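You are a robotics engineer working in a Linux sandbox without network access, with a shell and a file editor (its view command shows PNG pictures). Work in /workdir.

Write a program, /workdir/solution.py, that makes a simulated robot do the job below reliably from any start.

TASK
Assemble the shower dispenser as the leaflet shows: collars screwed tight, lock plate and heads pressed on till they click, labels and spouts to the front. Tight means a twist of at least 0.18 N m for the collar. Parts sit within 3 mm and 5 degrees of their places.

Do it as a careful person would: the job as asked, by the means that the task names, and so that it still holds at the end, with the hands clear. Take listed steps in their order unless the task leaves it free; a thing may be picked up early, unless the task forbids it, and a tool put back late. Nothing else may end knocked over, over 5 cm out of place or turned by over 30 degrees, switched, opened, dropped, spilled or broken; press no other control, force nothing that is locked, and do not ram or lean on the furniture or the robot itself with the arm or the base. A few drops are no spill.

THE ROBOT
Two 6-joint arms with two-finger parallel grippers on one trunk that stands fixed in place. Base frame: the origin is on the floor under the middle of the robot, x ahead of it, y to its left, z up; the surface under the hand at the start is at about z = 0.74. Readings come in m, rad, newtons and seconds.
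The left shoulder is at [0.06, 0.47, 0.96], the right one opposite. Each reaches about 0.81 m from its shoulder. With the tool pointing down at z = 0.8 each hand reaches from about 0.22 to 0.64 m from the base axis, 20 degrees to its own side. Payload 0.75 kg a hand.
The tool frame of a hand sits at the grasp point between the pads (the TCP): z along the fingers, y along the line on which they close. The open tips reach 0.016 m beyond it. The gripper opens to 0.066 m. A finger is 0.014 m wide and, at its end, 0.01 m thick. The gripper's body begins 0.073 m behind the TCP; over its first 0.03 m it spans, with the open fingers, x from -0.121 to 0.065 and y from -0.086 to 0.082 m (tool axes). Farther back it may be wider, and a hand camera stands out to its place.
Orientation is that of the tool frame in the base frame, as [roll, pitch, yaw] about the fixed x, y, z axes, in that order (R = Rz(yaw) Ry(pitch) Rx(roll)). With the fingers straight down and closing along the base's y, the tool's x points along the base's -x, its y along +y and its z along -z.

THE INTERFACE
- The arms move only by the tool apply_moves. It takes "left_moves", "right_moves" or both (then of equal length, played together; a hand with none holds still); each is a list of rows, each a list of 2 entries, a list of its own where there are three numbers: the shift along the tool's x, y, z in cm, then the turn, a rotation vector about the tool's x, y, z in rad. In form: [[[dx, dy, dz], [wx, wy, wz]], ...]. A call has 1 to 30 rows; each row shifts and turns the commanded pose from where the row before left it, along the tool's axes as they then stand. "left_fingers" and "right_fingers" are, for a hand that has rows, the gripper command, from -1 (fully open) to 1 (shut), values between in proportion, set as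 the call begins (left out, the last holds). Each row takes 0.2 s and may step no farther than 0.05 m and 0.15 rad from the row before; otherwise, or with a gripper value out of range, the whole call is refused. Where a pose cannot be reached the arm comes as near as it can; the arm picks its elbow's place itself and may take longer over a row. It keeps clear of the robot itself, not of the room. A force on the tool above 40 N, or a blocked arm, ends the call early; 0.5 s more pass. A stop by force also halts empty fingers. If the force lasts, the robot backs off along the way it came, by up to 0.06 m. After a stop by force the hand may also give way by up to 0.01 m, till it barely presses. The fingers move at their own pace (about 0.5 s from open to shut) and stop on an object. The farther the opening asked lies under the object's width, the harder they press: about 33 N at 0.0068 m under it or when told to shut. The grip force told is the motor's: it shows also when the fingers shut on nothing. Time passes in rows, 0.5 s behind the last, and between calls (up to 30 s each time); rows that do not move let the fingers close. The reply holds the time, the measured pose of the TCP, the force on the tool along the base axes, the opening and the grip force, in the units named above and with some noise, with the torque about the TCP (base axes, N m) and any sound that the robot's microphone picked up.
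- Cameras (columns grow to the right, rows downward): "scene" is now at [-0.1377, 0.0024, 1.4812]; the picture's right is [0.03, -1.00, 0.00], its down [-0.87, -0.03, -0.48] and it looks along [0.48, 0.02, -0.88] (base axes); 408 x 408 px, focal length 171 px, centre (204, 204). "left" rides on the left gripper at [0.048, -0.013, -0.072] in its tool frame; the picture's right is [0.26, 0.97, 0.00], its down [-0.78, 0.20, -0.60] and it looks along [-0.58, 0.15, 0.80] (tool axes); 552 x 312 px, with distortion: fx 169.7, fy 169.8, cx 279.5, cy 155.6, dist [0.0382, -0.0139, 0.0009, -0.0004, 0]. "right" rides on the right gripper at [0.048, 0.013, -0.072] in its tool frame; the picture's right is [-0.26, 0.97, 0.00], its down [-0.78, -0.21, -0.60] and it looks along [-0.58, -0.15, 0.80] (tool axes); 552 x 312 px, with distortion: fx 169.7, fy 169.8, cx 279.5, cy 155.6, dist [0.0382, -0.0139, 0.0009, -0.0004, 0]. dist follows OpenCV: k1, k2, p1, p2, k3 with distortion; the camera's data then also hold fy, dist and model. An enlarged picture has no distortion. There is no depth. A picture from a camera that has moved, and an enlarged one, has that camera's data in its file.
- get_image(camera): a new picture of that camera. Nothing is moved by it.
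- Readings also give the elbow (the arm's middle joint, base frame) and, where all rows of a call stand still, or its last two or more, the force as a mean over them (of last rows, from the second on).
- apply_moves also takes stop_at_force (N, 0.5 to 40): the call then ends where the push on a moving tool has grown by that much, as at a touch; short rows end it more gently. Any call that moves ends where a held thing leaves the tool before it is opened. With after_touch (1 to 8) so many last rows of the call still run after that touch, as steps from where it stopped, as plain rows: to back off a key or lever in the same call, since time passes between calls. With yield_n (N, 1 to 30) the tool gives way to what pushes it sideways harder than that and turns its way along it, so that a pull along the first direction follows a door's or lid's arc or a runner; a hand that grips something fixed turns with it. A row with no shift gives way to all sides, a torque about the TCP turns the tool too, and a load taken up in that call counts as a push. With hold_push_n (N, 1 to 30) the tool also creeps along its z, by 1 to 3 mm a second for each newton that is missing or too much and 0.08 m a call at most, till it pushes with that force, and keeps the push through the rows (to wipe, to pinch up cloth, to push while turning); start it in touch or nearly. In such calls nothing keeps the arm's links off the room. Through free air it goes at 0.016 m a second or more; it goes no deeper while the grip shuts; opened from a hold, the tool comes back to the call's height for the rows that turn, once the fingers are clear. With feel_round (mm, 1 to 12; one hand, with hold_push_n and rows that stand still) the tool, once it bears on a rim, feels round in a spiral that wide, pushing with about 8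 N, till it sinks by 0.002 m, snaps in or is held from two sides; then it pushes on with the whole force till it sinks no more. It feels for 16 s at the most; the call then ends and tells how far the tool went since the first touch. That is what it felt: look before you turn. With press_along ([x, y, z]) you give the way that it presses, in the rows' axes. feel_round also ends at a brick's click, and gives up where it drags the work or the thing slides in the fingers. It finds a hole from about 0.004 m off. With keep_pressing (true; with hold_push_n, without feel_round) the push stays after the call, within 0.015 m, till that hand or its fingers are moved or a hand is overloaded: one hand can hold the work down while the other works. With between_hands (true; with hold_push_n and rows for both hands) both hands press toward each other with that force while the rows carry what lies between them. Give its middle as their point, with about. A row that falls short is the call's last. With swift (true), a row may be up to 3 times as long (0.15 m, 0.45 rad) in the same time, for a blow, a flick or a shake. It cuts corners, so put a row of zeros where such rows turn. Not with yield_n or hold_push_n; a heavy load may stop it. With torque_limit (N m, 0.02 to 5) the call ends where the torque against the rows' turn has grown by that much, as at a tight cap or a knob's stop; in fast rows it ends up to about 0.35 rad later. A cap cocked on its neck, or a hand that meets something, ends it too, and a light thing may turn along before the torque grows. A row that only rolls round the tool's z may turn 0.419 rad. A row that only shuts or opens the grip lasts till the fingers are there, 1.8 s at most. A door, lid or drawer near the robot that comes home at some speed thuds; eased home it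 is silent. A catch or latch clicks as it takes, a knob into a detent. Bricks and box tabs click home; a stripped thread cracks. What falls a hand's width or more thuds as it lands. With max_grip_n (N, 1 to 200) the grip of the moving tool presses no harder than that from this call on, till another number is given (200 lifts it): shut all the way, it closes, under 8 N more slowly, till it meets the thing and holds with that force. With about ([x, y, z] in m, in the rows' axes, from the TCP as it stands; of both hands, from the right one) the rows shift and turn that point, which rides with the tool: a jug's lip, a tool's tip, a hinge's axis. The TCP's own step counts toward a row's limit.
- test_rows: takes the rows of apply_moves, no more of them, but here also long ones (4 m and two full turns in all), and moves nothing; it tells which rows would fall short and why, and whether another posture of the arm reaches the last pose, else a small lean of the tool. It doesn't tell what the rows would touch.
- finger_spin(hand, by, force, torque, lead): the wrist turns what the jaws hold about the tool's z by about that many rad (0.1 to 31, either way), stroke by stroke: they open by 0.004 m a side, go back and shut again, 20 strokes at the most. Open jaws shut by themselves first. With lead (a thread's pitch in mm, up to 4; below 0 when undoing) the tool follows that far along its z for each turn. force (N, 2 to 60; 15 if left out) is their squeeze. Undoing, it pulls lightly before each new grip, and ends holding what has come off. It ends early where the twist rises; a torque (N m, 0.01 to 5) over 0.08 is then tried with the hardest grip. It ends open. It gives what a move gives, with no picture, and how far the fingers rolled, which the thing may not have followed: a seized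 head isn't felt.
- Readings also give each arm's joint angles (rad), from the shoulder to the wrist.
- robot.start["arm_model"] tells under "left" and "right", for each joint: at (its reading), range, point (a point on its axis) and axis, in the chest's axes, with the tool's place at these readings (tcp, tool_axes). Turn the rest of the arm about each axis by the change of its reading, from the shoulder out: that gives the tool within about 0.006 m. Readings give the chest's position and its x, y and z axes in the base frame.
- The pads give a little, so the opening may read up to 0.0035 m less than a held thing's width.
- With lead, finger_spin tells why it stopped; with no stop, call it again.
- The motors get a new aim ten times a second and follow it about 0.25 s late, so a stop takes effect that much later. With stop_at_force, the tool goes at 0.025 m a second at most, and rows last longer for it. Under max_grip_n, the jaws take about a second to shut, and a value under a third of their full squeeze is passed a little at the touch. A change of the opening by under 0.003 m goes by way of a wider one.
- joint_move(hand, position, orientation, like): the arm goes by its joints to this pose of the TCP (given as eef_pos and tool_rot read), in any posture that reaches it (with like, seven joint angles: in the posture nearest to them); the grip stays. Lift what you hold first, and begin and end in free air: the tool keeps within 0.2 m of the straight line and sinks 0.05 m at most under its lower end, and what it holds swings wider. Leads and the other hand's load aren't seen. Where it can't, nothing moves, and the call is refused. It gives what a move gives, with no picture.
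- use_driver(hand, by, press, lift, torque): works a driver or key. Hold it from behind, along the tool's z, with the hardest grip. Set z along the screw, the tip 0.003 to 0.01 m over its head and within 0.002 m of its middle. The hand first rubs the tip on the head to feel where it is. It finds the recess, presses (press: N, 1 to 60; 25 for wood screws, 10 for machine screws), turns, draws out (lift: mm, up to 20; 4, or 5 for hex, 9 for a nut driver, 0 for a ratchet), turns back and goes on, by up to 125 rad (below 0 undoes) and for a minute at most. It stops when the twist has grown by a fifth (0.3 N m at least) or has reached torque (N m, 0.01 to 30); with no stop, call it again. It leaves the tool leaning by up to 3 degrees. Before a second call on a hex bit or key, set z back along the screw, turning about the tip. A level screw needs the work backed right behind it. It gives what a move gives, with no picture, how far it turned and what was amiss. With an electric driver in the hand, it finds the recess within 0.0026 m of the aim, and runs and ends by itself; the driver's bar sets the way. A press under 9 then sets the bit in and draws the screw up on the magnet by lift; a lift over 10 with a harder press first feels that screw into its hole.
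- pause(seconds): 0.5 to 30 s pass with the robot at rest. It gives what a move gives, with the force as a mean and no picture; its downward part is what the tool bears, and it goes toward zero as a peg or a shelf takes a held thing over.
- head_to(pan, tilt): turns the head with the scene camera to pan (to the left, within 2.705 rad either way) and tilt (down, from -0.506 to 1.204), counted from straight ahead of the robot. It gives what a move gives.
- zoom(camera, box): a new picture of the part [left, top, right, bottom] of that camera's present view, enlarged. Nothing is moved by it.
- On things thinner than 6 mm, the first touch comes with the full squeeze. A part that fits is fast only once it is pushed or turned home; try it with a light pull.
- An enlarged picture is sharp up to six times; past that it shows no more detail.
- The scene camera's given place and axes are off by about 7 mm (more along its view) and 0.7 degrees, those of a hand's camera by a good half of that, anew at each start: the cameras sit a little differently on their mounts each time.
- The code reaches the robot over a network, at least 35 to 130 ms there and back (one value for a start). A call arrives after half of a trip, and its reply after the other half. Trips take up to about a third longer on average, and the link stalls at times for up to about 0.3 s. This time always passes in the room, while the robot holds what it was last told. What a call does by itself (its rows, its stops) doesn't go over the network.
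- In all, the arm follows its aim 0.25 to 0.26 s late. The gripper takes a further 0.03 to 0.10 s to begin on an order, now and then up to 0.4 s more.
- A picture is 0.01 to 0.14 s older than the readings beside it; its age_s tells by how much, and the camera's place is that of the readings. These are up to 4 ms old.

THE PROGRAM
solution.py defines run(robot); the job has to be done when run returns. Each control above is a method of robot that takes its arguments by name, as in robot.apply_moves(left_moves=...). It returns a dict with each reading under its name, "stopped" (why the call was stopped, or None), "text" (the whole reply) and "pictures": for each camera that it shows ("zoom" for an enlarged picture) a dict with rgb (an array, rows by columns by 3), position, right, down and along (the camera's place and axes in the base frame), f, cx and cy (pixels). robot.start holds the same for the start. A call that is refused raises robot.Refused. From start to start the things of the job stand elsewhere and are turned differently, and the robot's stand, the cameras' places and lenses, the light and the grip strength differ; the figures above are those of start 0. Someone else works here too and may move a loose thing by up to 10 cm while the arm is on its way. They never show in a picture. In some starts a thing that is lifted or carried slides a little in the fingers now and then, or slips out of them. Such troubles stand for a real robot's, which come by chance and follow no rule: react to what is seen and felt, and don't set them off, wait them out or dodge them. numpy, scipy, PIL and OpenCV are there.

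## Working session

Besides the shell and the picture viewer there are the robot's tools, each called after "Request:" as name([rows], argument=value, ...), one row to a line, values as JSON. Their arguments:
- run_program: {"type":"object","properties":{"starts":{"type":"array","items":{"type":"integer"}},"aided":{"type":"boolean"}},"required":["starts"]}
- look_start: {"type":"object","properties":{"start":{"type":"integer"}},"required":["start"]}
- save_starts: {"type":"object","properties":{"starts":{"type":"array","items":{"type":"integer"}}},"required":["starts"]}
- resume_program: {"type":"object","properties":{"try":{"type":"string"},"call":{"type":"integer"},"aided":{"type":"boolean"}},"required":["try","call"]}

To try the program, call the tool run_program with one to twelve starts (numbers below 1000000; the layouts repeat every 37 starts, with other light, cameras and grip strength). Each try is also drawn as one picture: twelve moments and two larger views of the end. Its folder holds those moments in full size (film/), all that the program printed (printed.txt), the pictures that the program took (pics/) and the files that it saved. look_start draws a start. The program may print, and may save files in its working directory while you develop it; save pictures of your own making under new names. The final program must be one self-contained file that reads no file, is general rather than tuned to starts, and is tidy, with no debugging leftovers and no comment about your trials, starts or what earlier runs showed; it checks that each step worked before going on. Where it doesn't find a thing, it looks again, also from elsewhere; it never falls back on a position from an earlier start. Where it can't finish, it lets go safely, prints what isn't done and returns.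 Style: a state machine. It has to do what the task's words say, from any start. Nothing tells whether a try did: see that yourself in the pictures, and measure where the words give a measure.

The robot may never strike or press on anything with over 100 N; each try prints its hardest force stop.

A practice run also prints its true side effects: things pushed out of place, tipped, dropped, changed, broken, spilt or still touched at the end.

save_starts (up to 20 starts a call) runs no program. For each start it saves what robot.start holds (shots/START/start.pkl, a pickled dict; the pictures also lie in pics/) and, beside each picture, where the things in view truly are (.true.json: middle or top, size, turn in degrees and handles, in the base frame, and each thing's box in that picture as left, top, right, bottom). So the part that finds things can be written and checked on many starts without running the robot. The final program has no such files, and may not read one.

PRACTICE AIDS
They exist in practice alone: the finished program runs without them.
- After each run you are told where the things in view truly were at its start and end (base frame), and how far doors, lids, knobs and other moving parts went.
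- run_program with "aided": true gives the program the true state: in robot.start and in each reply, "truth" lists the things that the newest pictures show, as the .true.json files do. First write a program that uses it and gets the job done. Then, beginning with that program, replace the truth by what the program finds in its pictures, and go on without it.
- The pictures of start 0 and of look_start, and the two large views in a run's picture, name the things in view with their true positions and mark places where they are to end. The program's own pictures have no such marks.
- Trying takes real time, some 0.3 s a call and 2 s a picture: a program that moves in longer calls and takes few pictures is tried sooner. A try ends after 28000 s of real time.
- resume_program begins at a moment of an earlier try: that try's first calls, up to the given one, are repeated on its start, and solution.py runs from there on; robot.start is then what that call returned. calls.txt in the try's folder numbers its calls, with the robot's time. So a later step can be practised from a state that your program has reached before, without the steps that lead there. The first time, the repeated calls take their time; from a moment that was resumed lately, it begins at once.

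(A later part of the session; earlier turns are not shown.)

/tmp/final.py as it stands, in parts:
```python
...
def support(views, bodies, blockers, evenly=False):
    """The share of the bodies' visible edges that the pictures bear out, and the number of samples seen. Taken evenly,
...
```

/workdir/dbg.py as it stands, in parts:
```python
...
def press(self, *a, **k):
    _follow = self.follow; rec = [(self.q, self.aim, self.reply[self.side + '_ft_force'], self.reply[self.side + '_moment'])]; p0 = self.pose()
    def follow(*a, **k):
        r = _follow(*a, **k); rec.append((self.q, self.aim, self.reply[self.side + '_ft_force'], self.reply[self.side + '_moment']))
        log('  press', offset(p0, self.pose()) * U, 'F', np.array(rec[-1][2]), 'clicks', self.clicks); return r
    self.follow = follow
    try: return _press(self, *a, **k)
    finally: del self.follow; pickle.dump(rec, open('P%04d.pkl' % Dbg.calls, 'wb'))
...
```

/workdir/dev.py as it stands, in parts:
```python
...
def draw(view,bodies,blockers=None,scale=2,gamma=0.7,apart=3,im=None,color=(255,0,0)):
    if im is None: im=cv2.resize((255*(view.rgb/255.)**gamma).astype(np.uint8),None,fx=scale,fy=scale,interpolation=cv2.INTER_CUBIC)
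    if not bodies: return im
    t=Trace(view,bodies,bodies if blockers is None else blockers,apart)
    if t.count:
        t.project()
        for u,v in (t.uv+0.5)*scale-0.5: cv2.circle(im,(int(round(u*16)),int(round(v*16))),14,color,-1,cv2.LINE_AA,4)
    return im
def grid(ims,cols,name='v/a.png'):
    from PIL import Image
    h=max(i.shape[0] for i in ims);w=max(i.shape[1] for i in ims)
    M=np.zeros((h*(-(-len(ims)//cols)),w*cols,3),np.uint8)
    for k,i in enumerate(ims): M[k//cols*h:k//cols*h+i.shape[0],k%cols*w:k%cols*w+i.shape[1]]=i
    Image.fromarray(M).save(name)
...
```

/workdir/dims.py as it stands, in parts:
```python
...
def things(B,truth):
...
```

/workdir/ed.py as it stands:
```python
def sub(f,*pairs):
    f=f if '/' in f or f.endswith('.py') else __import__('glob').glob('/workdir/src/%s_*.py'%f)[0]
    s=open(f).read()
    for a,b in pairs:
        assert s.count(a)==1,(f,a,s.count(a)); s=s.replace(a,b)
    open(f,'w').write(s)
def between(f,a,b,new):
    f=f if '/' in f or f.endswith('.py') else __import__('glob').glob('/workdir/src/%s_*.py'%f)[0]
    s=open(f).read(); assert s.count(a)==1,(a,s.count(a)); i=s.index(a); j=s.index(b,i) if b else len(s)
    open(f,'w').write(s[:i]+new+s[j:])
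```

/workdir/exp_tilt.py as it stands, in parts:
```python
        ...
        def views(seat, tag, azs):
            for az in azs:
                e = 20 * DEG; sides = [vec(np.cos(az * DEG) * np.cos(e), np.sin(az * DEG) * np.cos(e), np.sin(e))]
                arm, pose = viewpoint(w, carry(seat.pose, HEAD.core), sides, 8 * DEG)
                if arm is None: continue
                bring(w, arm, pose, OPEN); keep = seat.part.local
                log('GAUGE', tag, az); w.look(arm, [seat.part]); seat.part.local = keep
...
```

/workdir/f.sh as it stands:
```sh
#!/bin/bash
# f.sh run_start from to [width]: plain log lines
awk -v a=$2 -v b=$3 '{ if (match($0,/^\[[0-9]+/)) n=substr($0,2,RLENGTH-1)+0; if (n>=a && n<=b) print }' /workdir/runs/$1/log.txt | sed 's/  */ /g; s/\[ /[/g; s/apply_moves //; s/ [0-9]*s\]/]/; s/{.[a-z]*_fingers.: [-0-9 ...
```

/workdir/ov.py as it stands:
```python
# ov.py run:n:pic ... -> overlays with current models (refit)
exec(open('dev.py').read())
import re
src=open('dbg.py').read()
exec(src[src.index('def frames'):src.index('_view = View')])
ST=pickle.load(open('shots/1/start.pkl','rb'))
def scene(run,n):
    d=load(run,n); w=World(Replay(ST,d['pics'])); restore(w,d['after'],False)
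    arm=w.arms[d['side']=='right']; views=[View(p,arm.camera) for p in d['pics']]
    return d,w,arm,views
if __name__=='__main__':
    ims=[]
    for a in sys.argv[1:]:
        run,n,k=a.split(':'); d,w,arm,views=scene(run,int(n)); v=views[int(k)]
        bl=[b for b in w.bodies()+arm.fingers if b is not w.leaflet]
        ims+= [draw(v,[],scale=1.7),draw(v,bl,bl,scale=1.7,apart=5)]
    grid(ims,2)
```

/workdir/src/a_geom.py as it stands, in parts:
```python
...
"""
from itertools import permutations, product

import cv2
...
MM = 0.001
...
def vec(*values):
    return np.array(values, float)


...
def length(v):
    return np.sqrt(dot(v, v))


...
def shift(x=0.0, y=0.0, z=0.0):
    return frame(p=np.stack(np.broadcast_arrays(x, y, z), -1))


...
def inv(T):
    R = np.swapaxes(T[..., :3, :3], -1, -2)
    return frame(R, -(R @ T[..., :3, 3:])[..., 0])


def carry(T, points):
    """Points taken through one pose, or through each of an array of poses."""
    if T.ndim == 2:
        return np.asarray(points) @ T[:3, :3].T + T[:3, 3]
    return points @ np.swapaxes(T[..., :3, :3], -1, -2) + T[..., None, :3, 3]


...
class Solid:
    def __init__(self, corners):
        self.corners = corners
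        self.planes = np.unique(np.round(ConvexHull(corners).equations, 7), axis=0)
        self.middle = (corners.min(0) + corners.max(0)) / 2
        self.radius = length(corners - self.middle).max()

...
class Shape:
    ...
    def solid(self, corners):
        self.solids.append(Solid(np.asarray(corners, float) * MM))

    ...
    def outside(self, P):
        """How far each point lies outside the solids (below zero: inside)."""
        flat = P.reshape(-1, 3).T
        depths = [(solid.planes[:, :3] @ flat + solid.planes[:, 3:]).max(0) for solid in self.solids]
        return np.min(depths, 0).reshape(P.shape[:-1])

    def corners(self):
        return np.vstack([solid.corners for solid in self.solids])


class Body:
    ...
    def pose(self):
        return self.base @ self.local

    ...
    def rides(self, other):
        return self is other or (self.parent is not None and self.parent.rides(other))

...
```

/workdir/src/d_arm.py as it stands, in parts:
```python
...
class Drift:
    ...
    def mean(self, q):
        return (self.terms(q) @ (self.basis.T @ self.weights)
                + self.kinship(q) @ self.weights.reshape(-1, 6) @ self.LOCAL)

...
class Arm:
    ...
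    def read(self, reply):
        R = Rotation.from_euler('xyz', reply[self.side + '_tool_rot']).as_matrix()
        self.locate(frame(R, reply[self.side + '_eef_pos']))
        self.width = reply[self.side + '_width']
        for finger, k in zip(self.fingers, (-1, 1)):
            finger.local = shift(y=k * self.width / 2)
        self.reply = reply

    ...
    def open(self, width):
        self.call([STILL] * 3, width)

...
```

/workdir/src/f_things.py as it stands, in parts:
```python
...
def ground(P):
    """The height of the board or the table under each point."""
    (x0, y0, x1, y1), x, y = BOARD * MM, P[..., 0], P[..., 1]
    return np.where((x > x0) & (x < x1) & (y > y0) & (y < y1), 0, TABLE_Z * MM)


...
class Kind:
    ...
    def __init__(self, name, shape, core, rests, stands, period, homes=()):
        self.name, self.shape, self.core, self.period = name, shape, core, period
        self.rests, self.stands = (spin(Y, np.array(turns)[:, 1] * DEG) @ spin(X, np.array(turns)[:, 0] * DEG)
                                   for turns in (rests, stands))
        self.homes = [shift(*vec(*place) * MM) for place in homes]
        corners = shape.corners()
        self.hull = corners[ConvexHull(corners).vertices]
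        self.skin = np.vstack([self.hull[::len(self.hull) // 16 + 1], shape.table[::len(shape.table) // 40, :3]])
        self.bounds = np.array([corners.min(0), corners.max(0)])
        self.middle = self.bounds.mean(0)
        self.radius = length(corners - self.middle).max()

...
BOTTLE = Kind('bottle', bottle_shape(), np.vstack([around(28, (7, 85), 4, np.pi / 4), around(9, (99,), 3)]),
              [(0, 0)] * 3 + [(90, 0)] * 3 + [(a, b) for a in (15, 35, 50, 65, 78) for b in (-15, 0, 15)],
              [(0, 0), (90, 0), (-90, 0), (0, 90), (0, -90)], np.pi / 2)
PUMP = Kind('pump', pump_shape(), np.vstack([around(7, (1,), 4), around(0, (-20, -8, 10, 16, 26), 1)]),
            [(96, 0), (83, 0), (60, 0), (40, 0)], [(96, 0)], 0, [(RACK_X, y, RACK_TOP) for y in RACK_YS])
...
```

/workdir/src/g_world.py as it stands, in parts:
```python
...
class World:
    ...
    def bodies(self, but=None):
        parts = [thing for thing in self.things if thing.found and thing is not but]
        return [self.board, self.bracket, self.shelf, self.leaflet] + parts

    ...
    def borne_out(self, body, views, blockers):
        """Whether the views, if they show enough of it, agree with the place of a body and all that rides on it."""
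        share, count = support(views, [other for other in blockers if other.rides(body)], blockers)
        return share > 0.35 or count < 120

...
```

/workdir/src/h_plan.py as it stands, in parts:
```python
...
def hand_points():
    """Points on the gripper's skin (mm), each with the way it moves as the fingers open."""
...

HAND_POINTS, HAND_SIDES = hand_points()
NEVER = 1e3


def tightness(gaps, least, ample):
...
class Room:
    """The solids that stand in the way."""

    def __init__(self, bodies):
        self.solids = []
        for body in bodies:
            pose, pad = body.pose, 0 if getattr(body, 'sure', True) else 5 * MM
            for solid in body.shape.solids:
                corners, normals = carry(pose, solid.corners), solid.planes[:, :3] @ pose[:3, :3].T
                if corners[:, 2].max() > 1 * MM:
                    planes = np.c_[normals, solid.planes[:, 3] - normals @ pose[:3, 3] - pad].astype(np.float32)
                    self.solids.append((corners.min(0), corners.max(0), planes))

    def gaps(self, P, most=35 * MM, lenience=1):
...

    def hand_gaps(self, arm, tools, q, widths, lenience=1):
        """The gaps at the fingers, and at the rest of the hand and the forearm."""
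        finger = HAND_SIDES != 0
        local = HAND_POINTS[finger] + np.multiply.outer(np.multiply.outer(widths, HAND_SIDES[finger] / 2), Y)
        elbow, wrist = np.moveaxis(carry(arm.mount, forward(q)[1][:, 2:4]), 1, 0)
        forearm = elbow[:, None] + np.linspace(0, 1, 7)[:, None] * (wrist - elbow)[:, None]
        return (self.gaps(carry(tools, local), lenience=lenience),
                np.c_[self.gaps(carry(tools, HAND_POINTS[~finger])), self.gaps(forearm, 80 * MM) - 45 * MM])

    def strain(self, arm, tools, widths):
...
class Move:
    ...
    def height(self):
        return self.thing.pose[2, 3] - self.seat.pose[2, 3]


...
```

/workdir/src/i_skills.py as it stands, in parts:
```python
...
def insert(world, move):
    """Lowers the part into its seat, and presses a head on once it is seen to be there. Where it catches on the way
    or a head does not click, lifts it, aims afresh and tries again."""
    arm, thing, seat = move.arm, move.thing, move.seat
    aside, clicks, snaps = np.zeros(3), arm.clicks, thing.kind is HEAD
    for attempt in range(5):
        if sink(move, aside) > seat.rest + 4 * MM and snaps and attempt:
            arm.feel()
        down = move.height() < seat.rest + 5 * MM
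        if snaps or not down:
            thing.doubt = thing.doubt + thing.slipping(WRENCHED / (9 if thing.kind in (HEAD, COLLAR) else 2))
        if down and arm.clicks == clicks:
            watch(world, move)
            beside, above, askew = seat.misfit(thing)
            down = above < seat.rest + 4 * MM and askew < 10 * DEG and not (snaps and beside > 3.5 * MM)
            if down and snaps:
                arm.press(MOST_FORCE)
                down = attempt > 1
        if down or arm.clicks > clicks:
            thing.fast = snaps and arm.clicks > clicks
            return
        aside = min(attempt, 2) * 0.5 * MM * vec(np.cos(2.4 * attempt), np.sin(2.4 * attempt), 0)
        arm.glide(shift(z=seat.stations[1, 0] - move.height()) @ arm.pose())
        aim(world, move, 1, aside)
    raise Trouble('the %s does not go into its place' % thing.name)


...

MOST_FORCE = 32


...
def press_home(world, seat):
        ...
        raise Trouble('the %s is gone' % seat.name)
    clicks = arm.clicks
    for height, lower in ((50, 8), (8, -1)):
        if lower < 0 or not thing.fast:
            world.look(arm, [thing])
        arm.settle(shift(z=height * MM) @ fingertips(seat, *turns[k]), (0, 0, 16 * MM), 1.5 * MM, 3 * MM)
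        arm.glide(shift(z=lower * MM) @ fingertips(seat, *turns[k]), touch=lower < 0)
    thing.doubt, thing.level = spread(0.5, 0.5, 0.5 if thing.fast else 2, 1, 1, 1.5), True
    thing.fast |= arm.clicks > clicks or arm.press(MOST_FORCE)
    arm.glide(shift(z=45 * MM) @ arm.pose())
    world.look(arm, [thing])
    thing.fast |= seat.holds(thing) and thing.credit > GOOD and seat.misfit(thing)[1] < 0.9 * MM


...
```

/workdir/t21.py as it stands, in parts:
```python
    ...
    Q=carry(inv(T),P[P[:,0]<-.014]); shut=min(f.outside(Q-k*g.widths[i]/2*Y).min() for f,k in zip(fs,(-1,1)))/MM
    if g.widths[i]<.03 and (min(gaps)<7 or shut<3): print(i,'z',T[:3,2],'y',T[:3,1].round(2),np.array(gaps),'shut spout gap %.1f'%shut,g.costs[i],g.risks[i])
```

View /workdir/v/a.png

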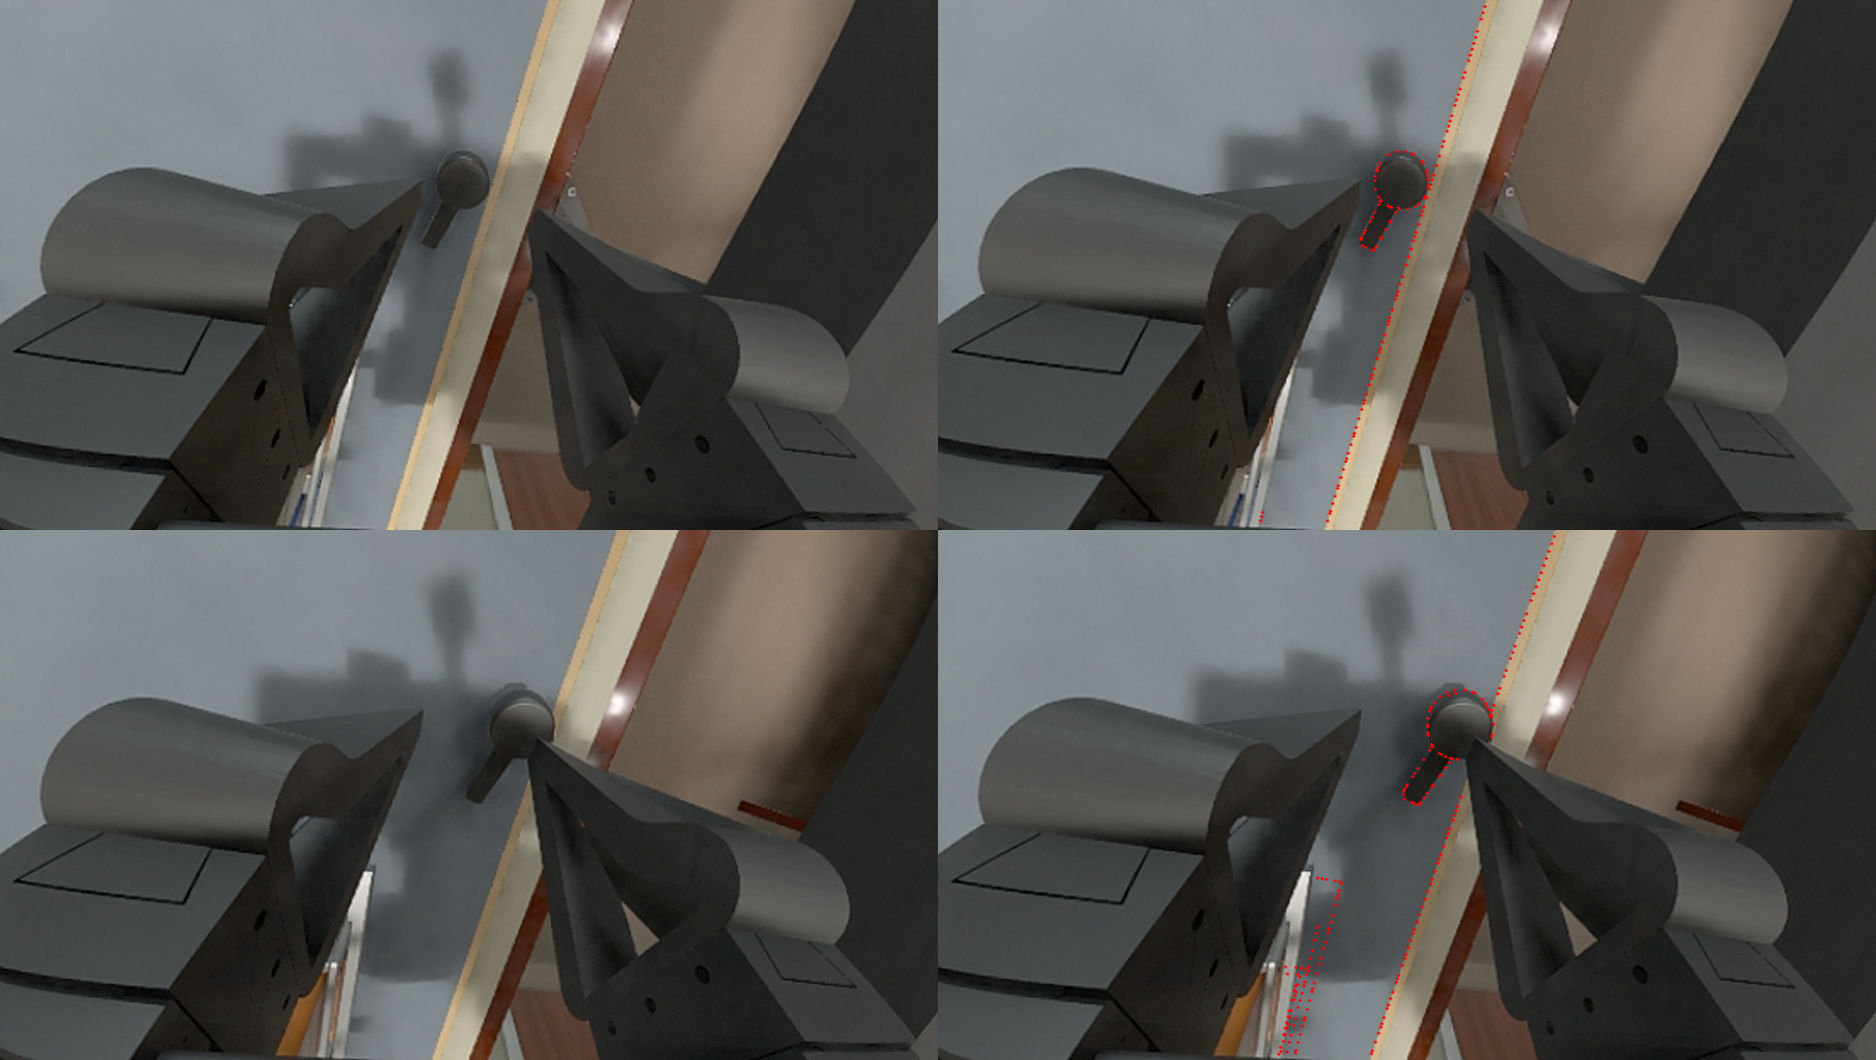

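```bash
cd /workdir; cat > t54.py <<'E'
exec(open('ov.py').read().split("if __name__")[0])
BOXES=np.array([((-38,-86,-125),(38,86,-73)), ((-125,-22,-176),(-38,22,-92)), ((38,-30,-90),(65,30,-65)), ((-40,-40,-245),(40,40,-125))])*MM
def rep(w,arm,T,load):
    for b in w.bodies(but=load):
        P=carry(inv(T)@b.pose,np.vstack([b.shape.corners(),b.shape.table[:,:3]]))
        g=(np.abs(P[:,None]-BOXES.mean(1))-np.diff(BOXES,axis=1)[:,0]/2).max(-1); i,j=np.unravel_index(g.argmin(),g.shape)
        fg=min(f.shape.outside(carry(inv(f.local),P)).min() for f in arm.fingers)
        if g.min()<.015 or fg<.008: print('  ',getattr(b,'name','fixed'),'box',j,'gap %.1f'%(g.min()*1e3),P[i]*1e3,'world',carry(T,P[i])*1e3,'finger %.1f'%(fg*1e3))
    f,b=Room(w.bodies(but=load)).hand_gaps(arm,T[None],arm.q[None],vec(arm.width)); print('   sparse',f.min()*1e3,b.min()*1e3)
for a in sys.argv[1:]:
    run,n,dz=a.split(':'); d,w,arm,views=scene(run,int(n)); print(a,arm.pose()[:3,[0,2,3]].T.round(2).tolist())
    rep(w,arm,shift(z=float(dz)*MM)@arm.pose(),w.things[d['focus'][0]])
E
python t54.py 038_start1019:139:0 038_start1019:140:0 038_start1000:38:-22  038_start1000:38:-30; ./f.sh 038_start1000 258 266 200; grep MOVE runs/038_start1000/log.txt | head -6 | sed 's/  */ /g' | cut -c1-200
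```

```text
038_start1019:139:0 [[0.08, -0.93, 0.35], [-0.07, -0.36, -0.93], [-0.06, -0.19, 0.07]]
   plate box 0 gap 8.2 [-46.18 -85.99 -66.72] world [  24.47 -120.12  106.44] finger 18.0
   head box 1 gap -0.1 [ -81.95  -21.91 -125.9 ] world [-38.07 -68.85 154.9 ] finger 38.6
   sparse 14.316916465759277 8.71974229812622
038_start1019:140:0 [[0.07, -0.93, 0.36], [-0.05, -0.36, -0.93], [-0.04, -0.19, 0.04]]
   fixed box 0 gap 6.7 [-44.7  -44.14 -87.26] world [   1.51 -115.    101.42] finger 12.3
   blue bottle box 1 gap 6.0 [-130.99  -25.93 -115.76] world [-21.15 -25.18  98.51] finger 80.7
   orange bottle box 1 gap -0.4 [-71.49 -21.58 -92.96] world [-22.52 -89.03  98.71] finger 29.7
   plate box 0 gap -1.5 [-36.52 -66.66 -91.14] world [  24.68 -120.19  106.43] finger 9.4
   pump box 1 gap 12.2 [ -86.26  -34.18 -117.99] world [ -9.8  -65.69 115.94] finger 37.7
   collar box 1 gap 12.7 [-137.73  -34.6  -141.83] world [-11.76  -9.13 119.83] finger 74.7
   collar box 1 gap 7.2 [ -84.5   -29.16 -121.41] world [-14.54 -66.33 120.09] finger 34.3
   head box 1 gap -18.5 [ -71.31   -3.49 -151.87] world [-37.84 -68.89 154.9 ] finger 59.1
   head box 1 gap 4.6 [-129.63  -25.66 -175.5 ] world [-18.59  -5.01 154.7 ] finger 82.1
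   sparse 13.035058975219727 0.21746009588241577
038_start1000:38:-22 [[-0.42, 0.6, -0.68], [0.38, -0.57, -0.73], [0.0, -0.06, 0.14]]
   sparse 14.843196608126163 23.4626904129982
038_start1000:38:-30 [[-0.42, 0.6, -0.68], [0.38, -0.57, -0.73], [0.0, -0.06, 0.14]]
   sparse 12.135840952396393 15.462704002857208
[258] l 1 F [-4.9 12.6 1. ] M 0.07 w 21.4 g 33 
[258] settle True [0.3 1.8 0.9 0.2 0.1 -1.4] -> [0.2 0.2 0.1 -0.1 0. 0.3]
[260] LOOK 38 left tool [1.9 -62. 143.1] moved [0.4 -0.1 -0.1 0. -0.1 0. ] board 0.82 71 br [-0.2 0.1 0.4]
[260] orange bottle cr 0.52 c[1. -63.4 91.4] yaw 0.6 lean 0.2 inhand [71.6 -0.2 77.4 -39.2 -0.8 -41.7]
[261] l 3 F [-0.4 -4.3 5.3] M 0.03 w 21.4 g 33 
[261] glide True [-0.3 0.4 -8. -0.2 -0.1 -0.2] -> [1. 0.3 -0.4 0.2 -0.3 -0.5]
[262] l 3 F [-0.4 -1.7 5.5] M 0.04 w 21.4 g 33 
[262] glide True [1. 0.3 -8. 0.2 -0.3 -0.5] -> [0.5 0.2 -1.7 0.4 -0.6 -0.7]
[263] l 1 F [-2.1 2.7 6.1] M 0.27 w 21.4 g 33 
[263] glide True [0.5 0.2 -8. 0.4 -0.6 -0.7] -> [0.5 0.4 -1.4 0.4 -0.6 -0.7]
[264] l 1 F [-0.4 -1.5 8.3] M 0.25 w 21.4 g 33 
[264] glide True [0.5 0.4 -6. 0.4 -0.6 -0.7] -> [0.6 1. -4.7 0.5 -0.4 -0.7]
[265] l 3 F [-3.3 5.7 10. ] M 0.06 w 21.4 g 33 
[265] glide True [0.6 1. -8. 0.5 -0.4 -0.7] -> [0.3 1.5 -7.9 0.9 -0.2 -0.7]
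[266] l 4 F [0.3 -2. -8.4] M -0.07 w 21.4 g 33 
[266] glide True [0. 0. 22.1 0. 0. 0. ] -> [-0.3 -1.6 2.4 -0.1 -0.1 -0.2]
[28 42s] MOVE cost 0.33 left blue bottle blue bottle from [ 95.3 136.4 70. ] z [ 0. 0.2 -1. ] x [-0.2 -1. -0.2] to [-0. -0.4 78. ] z [ 0. -0.2 -1. ] x [-0. 1. -0.2] w 50.0
[85 97s] MOVE cost 0.09 left green bottle green bottle from [-16.6 172.5 70. ] z [ 0. 0. -1.] x [-0.6 0.8 0. ] to [ 0.1 64. 78. ] z [ 0. 0. -1.] x [-0. -1. 0.] w 50.0
[158 170s] MOVE cost 2.87 left orange bottle orange bottle from [-81.2 290.7 107. ] z [ 0.3 0.5 -0.8] x [-0.4 -0.7 -0.6] to [ -3.4 -60.8 115.4] z [ 0.5 -0.5 -0.8] x [-0.5 0.5 -0.6] w 23.8
[374 375s] MOVE cost 3.40 left orange bottle orange bottle from [-39.7 324.5 107.2] z [ 0.2 0.6 -0.8] x [0.2 0.7 0.6] to [ -2.5 -60.8 115.4] z [ 0.5 -0.5 -0.8] x [ 0.5 -0.5 0.6] w 23.8
[413 427s] MOVE cost 7.19 left orange bottle STAGE from [ 49.6 409.7 23. ] z [-0.3 -0.5 -0.8] x [-0.6 -0.6 0.6] to [-40. 220. 68.6] z [-0.3 -0.8 -0.5] x [ 0.2 0.5 -0.9] w 50.0
[453 480s] MOVE cost 1.61 right orange bottle orange bottle from [-39.1 219. 70.5] z [ 0.2 0.5 -0.9] x [-0.3 -0.8 -0.5] to [ 0.9 -62.9 78. ] z [-0. 0.5 -0.9] x [ 0. -0.9 -0.5] w 50.0
```

```bash
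cd /workdir; grep -h "FAILED" runs/038_start10{01,03}/log.txt | sed 's/  */ /g' | cut -c1-200; ./f.sh 038_start1001 535 542 220 | grep -v "^\[[0-9]*\] [lr] [0-9]* F"; ./f.sh 038_start1003 1022 1034 220; for r in 1000:1243:1252 1004:1000:1008 1012:812:821; do IFS=: read a b c <<<$r; ./f.sh 038_start$a $b $c 130; done
```

```text
[542 704s] LOOK 76 right FAILED tool [ 9.7 -338.1 58.9] moved [ 0.1 0.1 -0.2 0. 0. -0.1] board 0.49 169 br [0.5 0.7 0.2]
[557 721s] LOOK 77 right FAILED tool [ 8.1 -338.2 56.4] moved [ 0.1 -0.3 0.1 -0. -0. -0.1] board 0.51 167 br [1. 0.5 0.2]
[969 1274s] LOOK 139 left FAILED tool [-12.8 90.9 200. ] moved [ 0.4 -0. -0.4 0.1 -0.1 0. ] board 0.45 104 br [ 1.3 1.1 -0.1]
[71 91s] LOOK 12 left FAILED tool [193.9 432.6 83.9] moved [ 0.8 0.7 0. -0. -0.1 0. ] board 0.47 308 br [-0.2 0.4 -0.2]
[537] arrived left [0.5 1.5 -0.5 0.4 0.3 0.2]
[540] arrived right [-1.1 -0.3 -2.2 -0.2 -0.1 -0.1]
[542] LOOK 76 right FAILED tool [9.7 -338.1 58.9] moved [0.1 0.1 -0.2 0. 0. -0.1] board 0.49 169 br [0.5 0.7 0.2]
[542] collar cr 0.80 c[-4.8 -315.6 8. ] yaw -0.0 lean 0.1 
[542] TROUBLE Trouble('the right camera does not show the board and the bracket where they were') 
[542] STATE recover collar
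[542] STATE survey collar
[1022] l 1 F [3.2 0.1 12.7] M 0.01 w 23.2 g 24 
[1022] glide True [-0.3 0.5 -6. 0.3 0.2 -0. ] -> [-0.2 1.5 -5.5 0.7 0.2 -0.2]
[1023] l 3 F [-1.8 3.3 13.8] M 0.02 w 23.2 g 24 
[1023] glide True [-0.2 1.5 -8. 0.7 0.2 -0.2] -> [-0.7 2. -7.6 0.8 0.3 -0.3]
[1024] l 3 F [0. 0.4 -8.1] M -0.04 w 23.1 g 24 
[1024] glide True [0. 0. 9.4 0. 0. 0. ] -> [0.4 -0.8 1.6 -0.5 -0.3 -0.1]
[1026] LOOK 145 left tool [7.6 66. 169.6] moved [0.5 0.7 0.3 -0. -0.3 -0.2] board 0.71 109 br [1.8 0.7 -0.1]
[1026] head cr 0.67 c[-11. 63.5 163. ] yaw 0.2 lean 1.8 inhand [6.4 -1.3 16.8 -34.3 7.5 -45.3]
[1026] pump cr 0.46 c[2.4 64.2 86.2] yaw 13.8 lean 0.1 
[1027] l 1 F [0.4 -0.4 -7.4] M 0.00 w 23.1 g 24 
[1027] settle True [-0.3 1. 1.2 1.5 -1. -0.3] -> [-0.1 0.4 -1.1 0.4 -0.1 0.1]
[1028] l 1 F [-1.8 1.3 3.3] M 0.01 w 23.1 g 24 
[1028] glide True [-0.2 0.3 -8. 0.4 -0.1 0.1] -> [-2.2 1. -2.7 0.3 0.6 -0.3]
[1029] l 1 F [-0.4 0.7 3.2] M 0.03 w 23.1 g 24 
[1029] glide True [-2.2 1. -6. 0.3 0.6 -0.3] -> [-1.7 0.7 -2.3 0.1 0.2 -0.1]
[1030] l 1 F [4. -1.2 9.1] M 0.01 w 23.1 g 24 
[1030] glide True [-1.7 0.7 -6. 0.1 0.2 -0.1] -> [-2.4 1.6 -5.4 0.4 0.4 -0. ]
[1031] l 3 F [5.4 -2.9 14.7] M 0.05 w 23.1 g 24 
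[1031] glide True [-2.4 1.6 -8. 0.4 0.4 -0. ] -> [-2.1 2.6 -7.6 0.9 0.2 -0.5]
[1032] l 2 {'hold_push_n': 12, 'feel_round': 4, 'press_along': [0.5967011118609108, -0.14724325365322619, 0.7888391517651483]} F [-4.2 1.3 -1.2] M 0.02 w 23.1 g 25 stopped in row 2 (left hand): it sank and bears again, o
[1034] LOOK 146 left tool [10.8 69. 156.6] moved [0.1 0.2 -0.2 0. -0.1 0.1] board 0.74 128 br [1.4 0.5 0. ]
[1034] head cr 0.13 c[-7.3 66. 150.3] yaw 2.3 lean 1.8 inhand [6. -1.1 15.7 -34.8 6.9 -45. ]
[1034] pump cr 0.35 c[2.2 64.2 86.3] yaw 14.0 lean 0.2 
[1034] TROUBLE Trouble('the head is not to be made out in the fingers') 
[1034] STATE recover head
[1243] LOOK 168 right tool [1.5 65.1 180.8] moved [0.2 -0.4 0.3 -0. -0. -0. ] board 0.76 403 br [1.1 1. -0. ]
[1243] head cr 0.71 c[-12.7 65.3 146.2] yaw -0.6 lean 0.9 
[1243] settle True [-0.4 -0.1 -0.4 -0.1 0.1 0.3] -> [-0.4 -0.1 -0.4 -0.1 0.1 0.3]
[1244] r 3 F [-0.4 2.5 4.7] M -0.01 w 6.5 g 0 
[1244] glide True [-0.3 -0.1 -9.4 -0.1 0.1 0.3] -> [0.7 0.3 -1. 0.1 -0.1 -0.2]
[1245] r 2 F [7.5 13.6 13.8] M 0.01 w 6.5 g 0 
[1245] press [-0. 0.4 -1.8 0.1 0.1 -0. ] F [7.5 13.6 13.8] clicks 4
[1246] r 2 F [3.5 4.9 14.2] M -0.00 w 6.5 g 0 
[1246] press [-0.1 -0.8 -1.6 -0.2 0.2 0.1] F [3.5 4.9 14.2] clicks 4
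[1247] r 2 F [-1.2 -3.1 15.4] M 0.02 w 6.5 g 0 
[1247] press [-0.2 -0.9 -1.7 -0.3 0.2 0.1] F [-1.2 -3.1 15.4] clicks 4
[1248] r 2 F [4.1 6.6 22.9] M 0.04 w 6.5 g 0 
[1248] press [-0.5 -0. -2. -0.2 0.2 0.1] F [4.1 6.6 22.9] clicks 4
[1249] r 2 F [3.1 3.8 25.9] M -0.03 w 6.5 g 0 
[1249] press [-0.7 -0.3 -2.1 -0.3 0.2 0.1] F [3.1 3.8 25.9] clicks 4
[1250] r 2 F [1.8 2.5 28.8] M -0.01 w 6.5 g 0 
[1250] press [-0.8 -0.3 -2.2 -0.3 0.2 0.1] F [1.8 2.5 28.8] clicks 4
[1251] r 2 F [-8.4 -15. -2.3] M -0.02 w 6.5 g 0 stopped in row 2 (right hand): the force on the tool passed its limit at 40 N (the
[1251] press [-0.8 -1.1 -1.2 -0.5 0.5 -0. ] F [-8.4 -15. -2.3] clicks 4
[1252] r 1 F [8.2 13.2 4.6] M 0.04 w 6.5 g 0 stops so far: 1, the hardest at 40 N
[1000] LOOK 143 right tool [2. -63.9 182.5] moved [0. -0.7 -0.5 0. 0. -0. ] board 0.83 436 br [0.5 -0.2 -0. ]
[1000] head cr 0.79 c[-13.3 -64. 146. ] yaw 1.1 lean 0.8 
[1000] settle True [0.4 1.3 -1.5 -0. -0.1 0.1] -> [0.4 1.3 -1.5 -0. -0.1 0.1]
[1001] r 3 F [1.5 2.6 6.5] M 0.01 w 7.0 g 0 
[1001] glide True [0.4 1.3 -10.5 -0. -0.1 0.1] -> [-0.5 -0.2 -0.7 -0.1 -0. -0.1]
[1002] r 2 F [2. 1.6 11.3] M 0.02 w 7.0 g 0 
[1002] press [-0.1 -0.1 -0.7 -0. 0. -0. ] F [2. 1.6 11.3] clicks 3
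[1003] r 2 F [6.7 9.5 17.6] M -0.01 w 7.0 g 0 
[1003] press [-0.1 -0. -1.2 -0. 0. -0. ] F [6.7 9.5 17.6] clicks 3
[1004] r 2 F [-3.1 -5. 16.9] M -0.02 w 7.0 g 0 
[1004] press [-0.3 -0.2 -1.2 -0. 0. -0.5] F [-3.1 -5. 16.9] clicks 3
[1005] r 2 F [8.4 12. 26.1] M -0.03 w 7.0 g 0 
[1005] press [-0.5 -0.3 -1.3 -0.1 0.1 -0.4] F [8.4 12. 26.1] clicks 3
[1006] r 2 F [-8.8 -12.2 21.4] M -0.02 w 7.0 g 0 
[1006] press [-0.5 -0.6 -1.4 -0.2 0.2 -0.2] F [-8.8 -12.2 21.4] clicks 3
[1007] r 2 F [-1.8 -2. 0.1] M -0.00 w 7.0 g 0 stopped in row 2 (right hand): the force on the tool passed its limit at 40 N (the r
[1007] press [0.1 0. -1.1 0.1 -0. -0.1] F [-1.8 -2. 0.1] clicks 3
[1008] r 1 F [-2.3 -2.8 0.1] M -0.02 w 7.0 g 0 stops so far: 1, the hardest at 40 N
[812] r 1 F [15.4 22.4 1.4] M 0.05 w 6.2 g 0 
[813] r 1 F [11.5 16.1 -0.4] M -0.02 w 6.2 g 0 
[813] settle True [-1.9 1.2 1.8 0.7 -0.1 0. ] -> [-0.3 0.4 0.7 0. -0. -0.1]
[814] r 3 F [1.6 2.4 4.6] M 0.01 w 6.2 g 0 
[814] glide True [-0.3 0.4 -8.3 0. -0. -0.1] -> [-0.3 -0.4 -1.1 -0.1 0.1 0.1]
[815] r 2 F [1.3 0.4 9.4] M 0.04 w 6.2 g 0 
[815] press [-0.4 -0.1 -1.5 0. 0.1 0.1] F [1.3 0.4 9.4] clicks 4
[816] r 2 F [-4.6 -7.3 10.5] M 0.03 w 6.2 g 0 
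[816] press [-0.8 -0.6 -1.7 -0.5 0.3 0.1] F [-4.6 -7.3 10.5] clicks 4
[817] r 2 F [7.8 9. 20.9] M -0.02 w 6.2 g 0 
[817] press [-0.2 0.2 -2.3 -0.2 0.2 0.1] F [7.8 9. 20.9] clicks 4
[818] r 2 F [-1.2 -3.3 19.7] M -0.03 w 6.2 g 0 
[818] press [-0.8 -0.5 -2.1 -0.5 0.3 0.1] F [-1.2 -3.3 19.7] clicks 4
[819] r 2 F [-0.7 -0.5 24.4] M 0.02 w 6.2 g 0 
[819] press [-0.9 -0.7 -2.2 -0.5 0.3 -0.1] F [-0.7 -0.5 24.4] clicks 4
[820] r 2 F [-0.7 -1.1 1.2] M 0.01 w 6.2 g 0 stopped in row 2 (right hand): the force on the tool passed its limit at 40 N (the re
[820] press [-0.6 -0.5 -1.7 -0.3 0.1 -0. ] F [-0.7 -1.1 1.2] clicks 4
[821] r 1 F [0.1 -1.5 1.6] M 0.03 w 6.2 g 0 stops so far: 1, the hardest at 40 N
```

```bash
cd /workdir; cat > t55.py <<'E'
exec(open('ov.py').read().split("if __name__")[0])
ims=[]
for a in sys.argv[1:]:
    run,n=a.split(':'); d,w,arm,views=scene(run,int(n)); v=views[0]; bl=w.bodies()+arm.fingers
    print(a,'board',support([v],[w.board],bl),'bracket',support([v],[b for b in bl if b.rides(w.bracket)],bl))
    bl=[b for b in bl if b is not w.leaflet]; ims+=[draw(v,[],scale=1.5),draw(v,bl,bl,scale=1.5,apart=5)]
grid(ims,2)
E
python t55.py 038_start1001:76 038_start1001:139 038_start1003:12; cat runs/03[5-8]_start*/log.txt | grep "  press" | sed 's/[][]/ /g' | awk '{c=$NF; if (c>last && $1==prev+1) printf "%.0f ", $(NF-2); last=c; prev=$1}'
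```

```text
038_start1001:76 board (np.float64(0.6776315193179303), 103) bracket (np.float64(0.27592776576304495), 163)
038_start1001:139 board (np.float64(0.6641177130747512), 37) bracket (np.float64(0.3981155083283778), 687)
038_start1003:12 board (np.float64(0.5784611854643121), 192) bracket (np.float64(0.29866747732064103), 149)
11 13 12 14 11 11 13 9 12 17 11 11 11 9 10 12 10 11 8 10 14 11 11 14 10 14 9 13 9 7 15 13 11 11 14 12 11 
```

View /workdir/v/a.png

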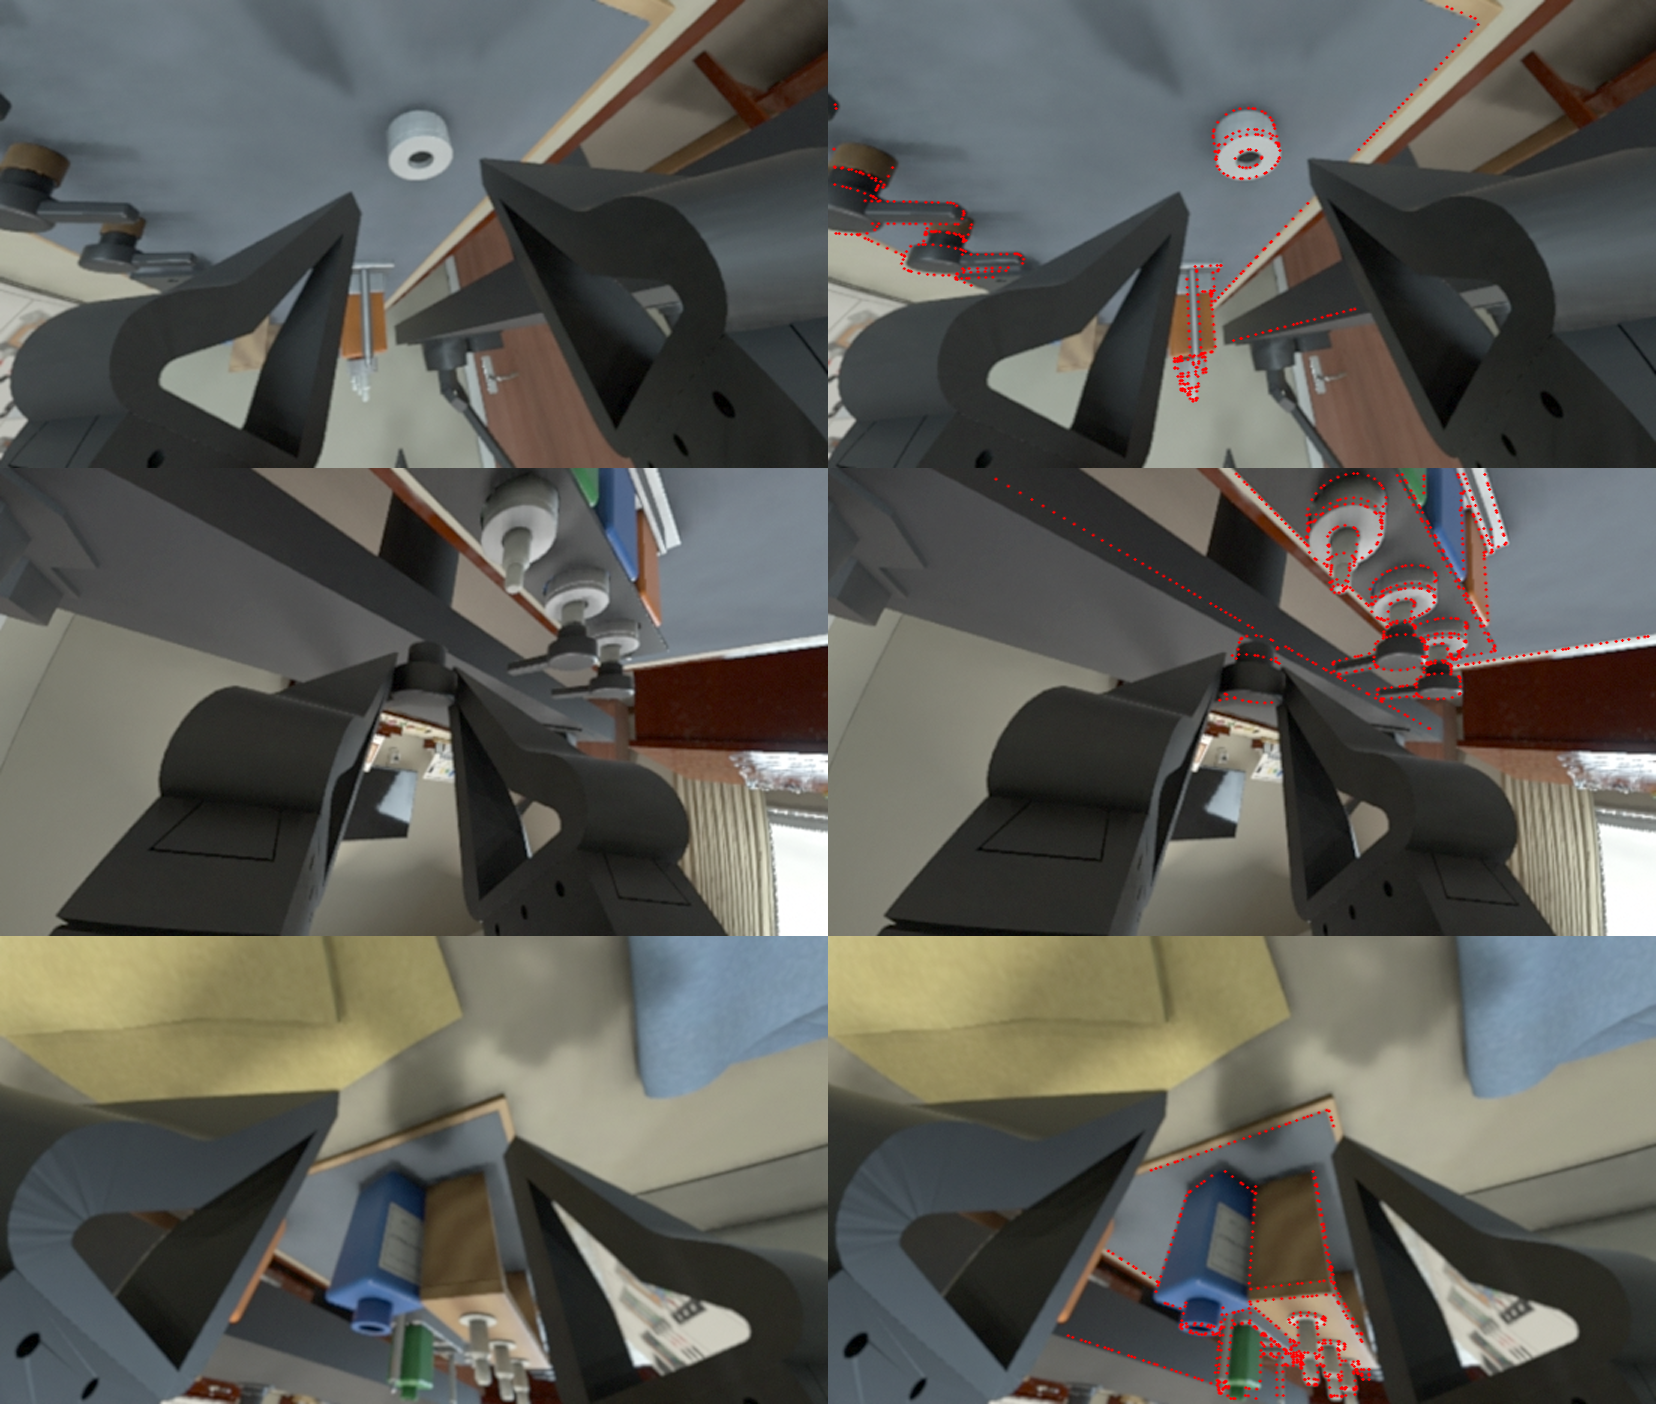

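```bash
cd /workdir; python t55.py 038_start1019:140 038_start1019:141; cat > /tmp/e.py <<'E'
import sys; sys.path.insert(0,'/workdir')
from ed import *
sub('a',("from itertools import permutations, product\n","from functools import cached_property\nfrom itertools import permutations, product\n"),
("""    def corners(self):
        return np.vstack([solid.corners for solid in self.solids])
""","""    @cached_property
    def hull(self):
        corners = np.vstack([solid.corners for solid in self.solids])
        return corners[ConvexHull(corners).vertices]
"""))
sub('f',("""        corners = shape.corners()
        self.hull = corners[ConvexHull(corners).vertices]
""","""        self.hull = shape.hull
"""),("np.array([corners.min(0), corners.max(0)])","np.array([self.hull.min(0), self.hull.max(0)])"),
("length(corners - self.middle).max()","length(self.hull - self.middle).max()"))
sub('h',("""HAND_POINTS, HAND_SIDES = hand_points()
""","""HAND_POINTS, HAND_SIDES = hand_points()
HAND_BLOCKS = np.array([((-38, -86, -125), (38, 86, -73)), ((-125, -22, -176), (-38, 22, -92)),
                        ((38, -30, -90), (65, 30, -65)), ((-36, -36, -245), (36, 36, -125))], np.float32) * MM
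"""),
("""    \"\"\"The solids that stand in the way.\"\"\"

    def __init__(self, bodies):
        self.solids = []
""","""    \"\"\"The solids that stand in the way, and their peaks: the outer corners that stand well off the ground.\"\"\"

    def __init__(self, bodies):
        peaks = np.vstack([np.zeros(3)] + [carry(body.pose, body.shape.hull) for body in bodies])
        self.solids, self.peaks = [], peaks[peaks[:, 2] > 20 * MM].T.astype(np.float32)
"""),
("""    def hand_gaps(self, arm""","""    def peak_gaps(self, tools):
        \"\"\"How close a peak comes to the blocks of the hand, as it may reach in between the points on their skin.\"\"\"
        back = inv(tools).astype(np.float32)
        P = back[:, :3, :3] @ self.peaks + back[:, :3, 3:]
        gaps = [np.maximum(low - P, P - high).max(1).min(1, initial=1) for low, high in HAND_BLOCKS[..., None]]
        return np.min(gaps, 0)

    def hand_gaps(self, arm"""),
("""        return (self.gaps(carry(tools, local), lenience=lenience),
                np.c_[self.gaps(carry(tools, HAND_POINTS[~finger])), self.gaps(forearm, 80 * MM) - 45 * MM])
""","""        bulk = self.gaps(carry(tools, HAND_POINTS[~finger]))
        return (self.gaps(carry(tools, local), lenience=lenience),
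                np.c_[bulk, self.peak_gaps(tools), self.gaps(forearm, 80 * MM) - 45 * MM])
"""))
sub('g',("return share > 0.35 or count < 120","return count < 120 or share > 0.36 - 20 / count"))
sub('i',("""    thing.fast |= arm.clicks > clicks or arm.press(MOST_FORCE)
""","""    thing.fast |= arm.clicks > clicks or arm.press(LEVELLING_FORCE if thing.fast else MOST_FORCE)
"""),("MOST_FORCE = 32\n","MOST_FORCE, LEVELLING_FORCE = 32, 24\n"),
("""    or a head does not click, lifts it, aims afresh and tries again.\"\"\"
""","""    or a head does not click, lifts it, aims afresh and tries again; a bottle or a pump that binds again near its
    seat is left to slide home.\"\"\"
"""),
("""        down = move.height() < seat.rest + 5 * MM
""","""        enough = seat.rest + (11 if attempt and thing.kind in (BOTTLE, PUMP) else 4) * MM
        down = move.height() < enough + 1 * MM
"""),
("down = above < seat.rest + 4 * MM and askew","down = above < enough and askew"))
E
python /tmp/e.py; grep -n "corners()" src/*.py dbg.py; (python t13.py $(seq 0 2 36) > /tmp/t13a.out &  python t13.py $(seq 1 2 35) > /tmp/t13b.out; wait); cat /tmp/t13a.out /tmp/t13b.out | grep -v skip | sort -n | sed 's/ ([lr] [-0-9]* [0-9.]*)//g' | cut -c1-170
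```

```text
038_start1019:140 board (np.float64(0.8920515858206133), 72) bracket (np.float64(0.21937346099214203), 89)
038_start1019:141 board (np.float64(0.6540745897123651), 148) bracket (np.float64(0.12263380216062005), 734)
Still running in the background as job /tmp/bash_jobs.1000/f5a2b59ee650 (pid 7302).
```

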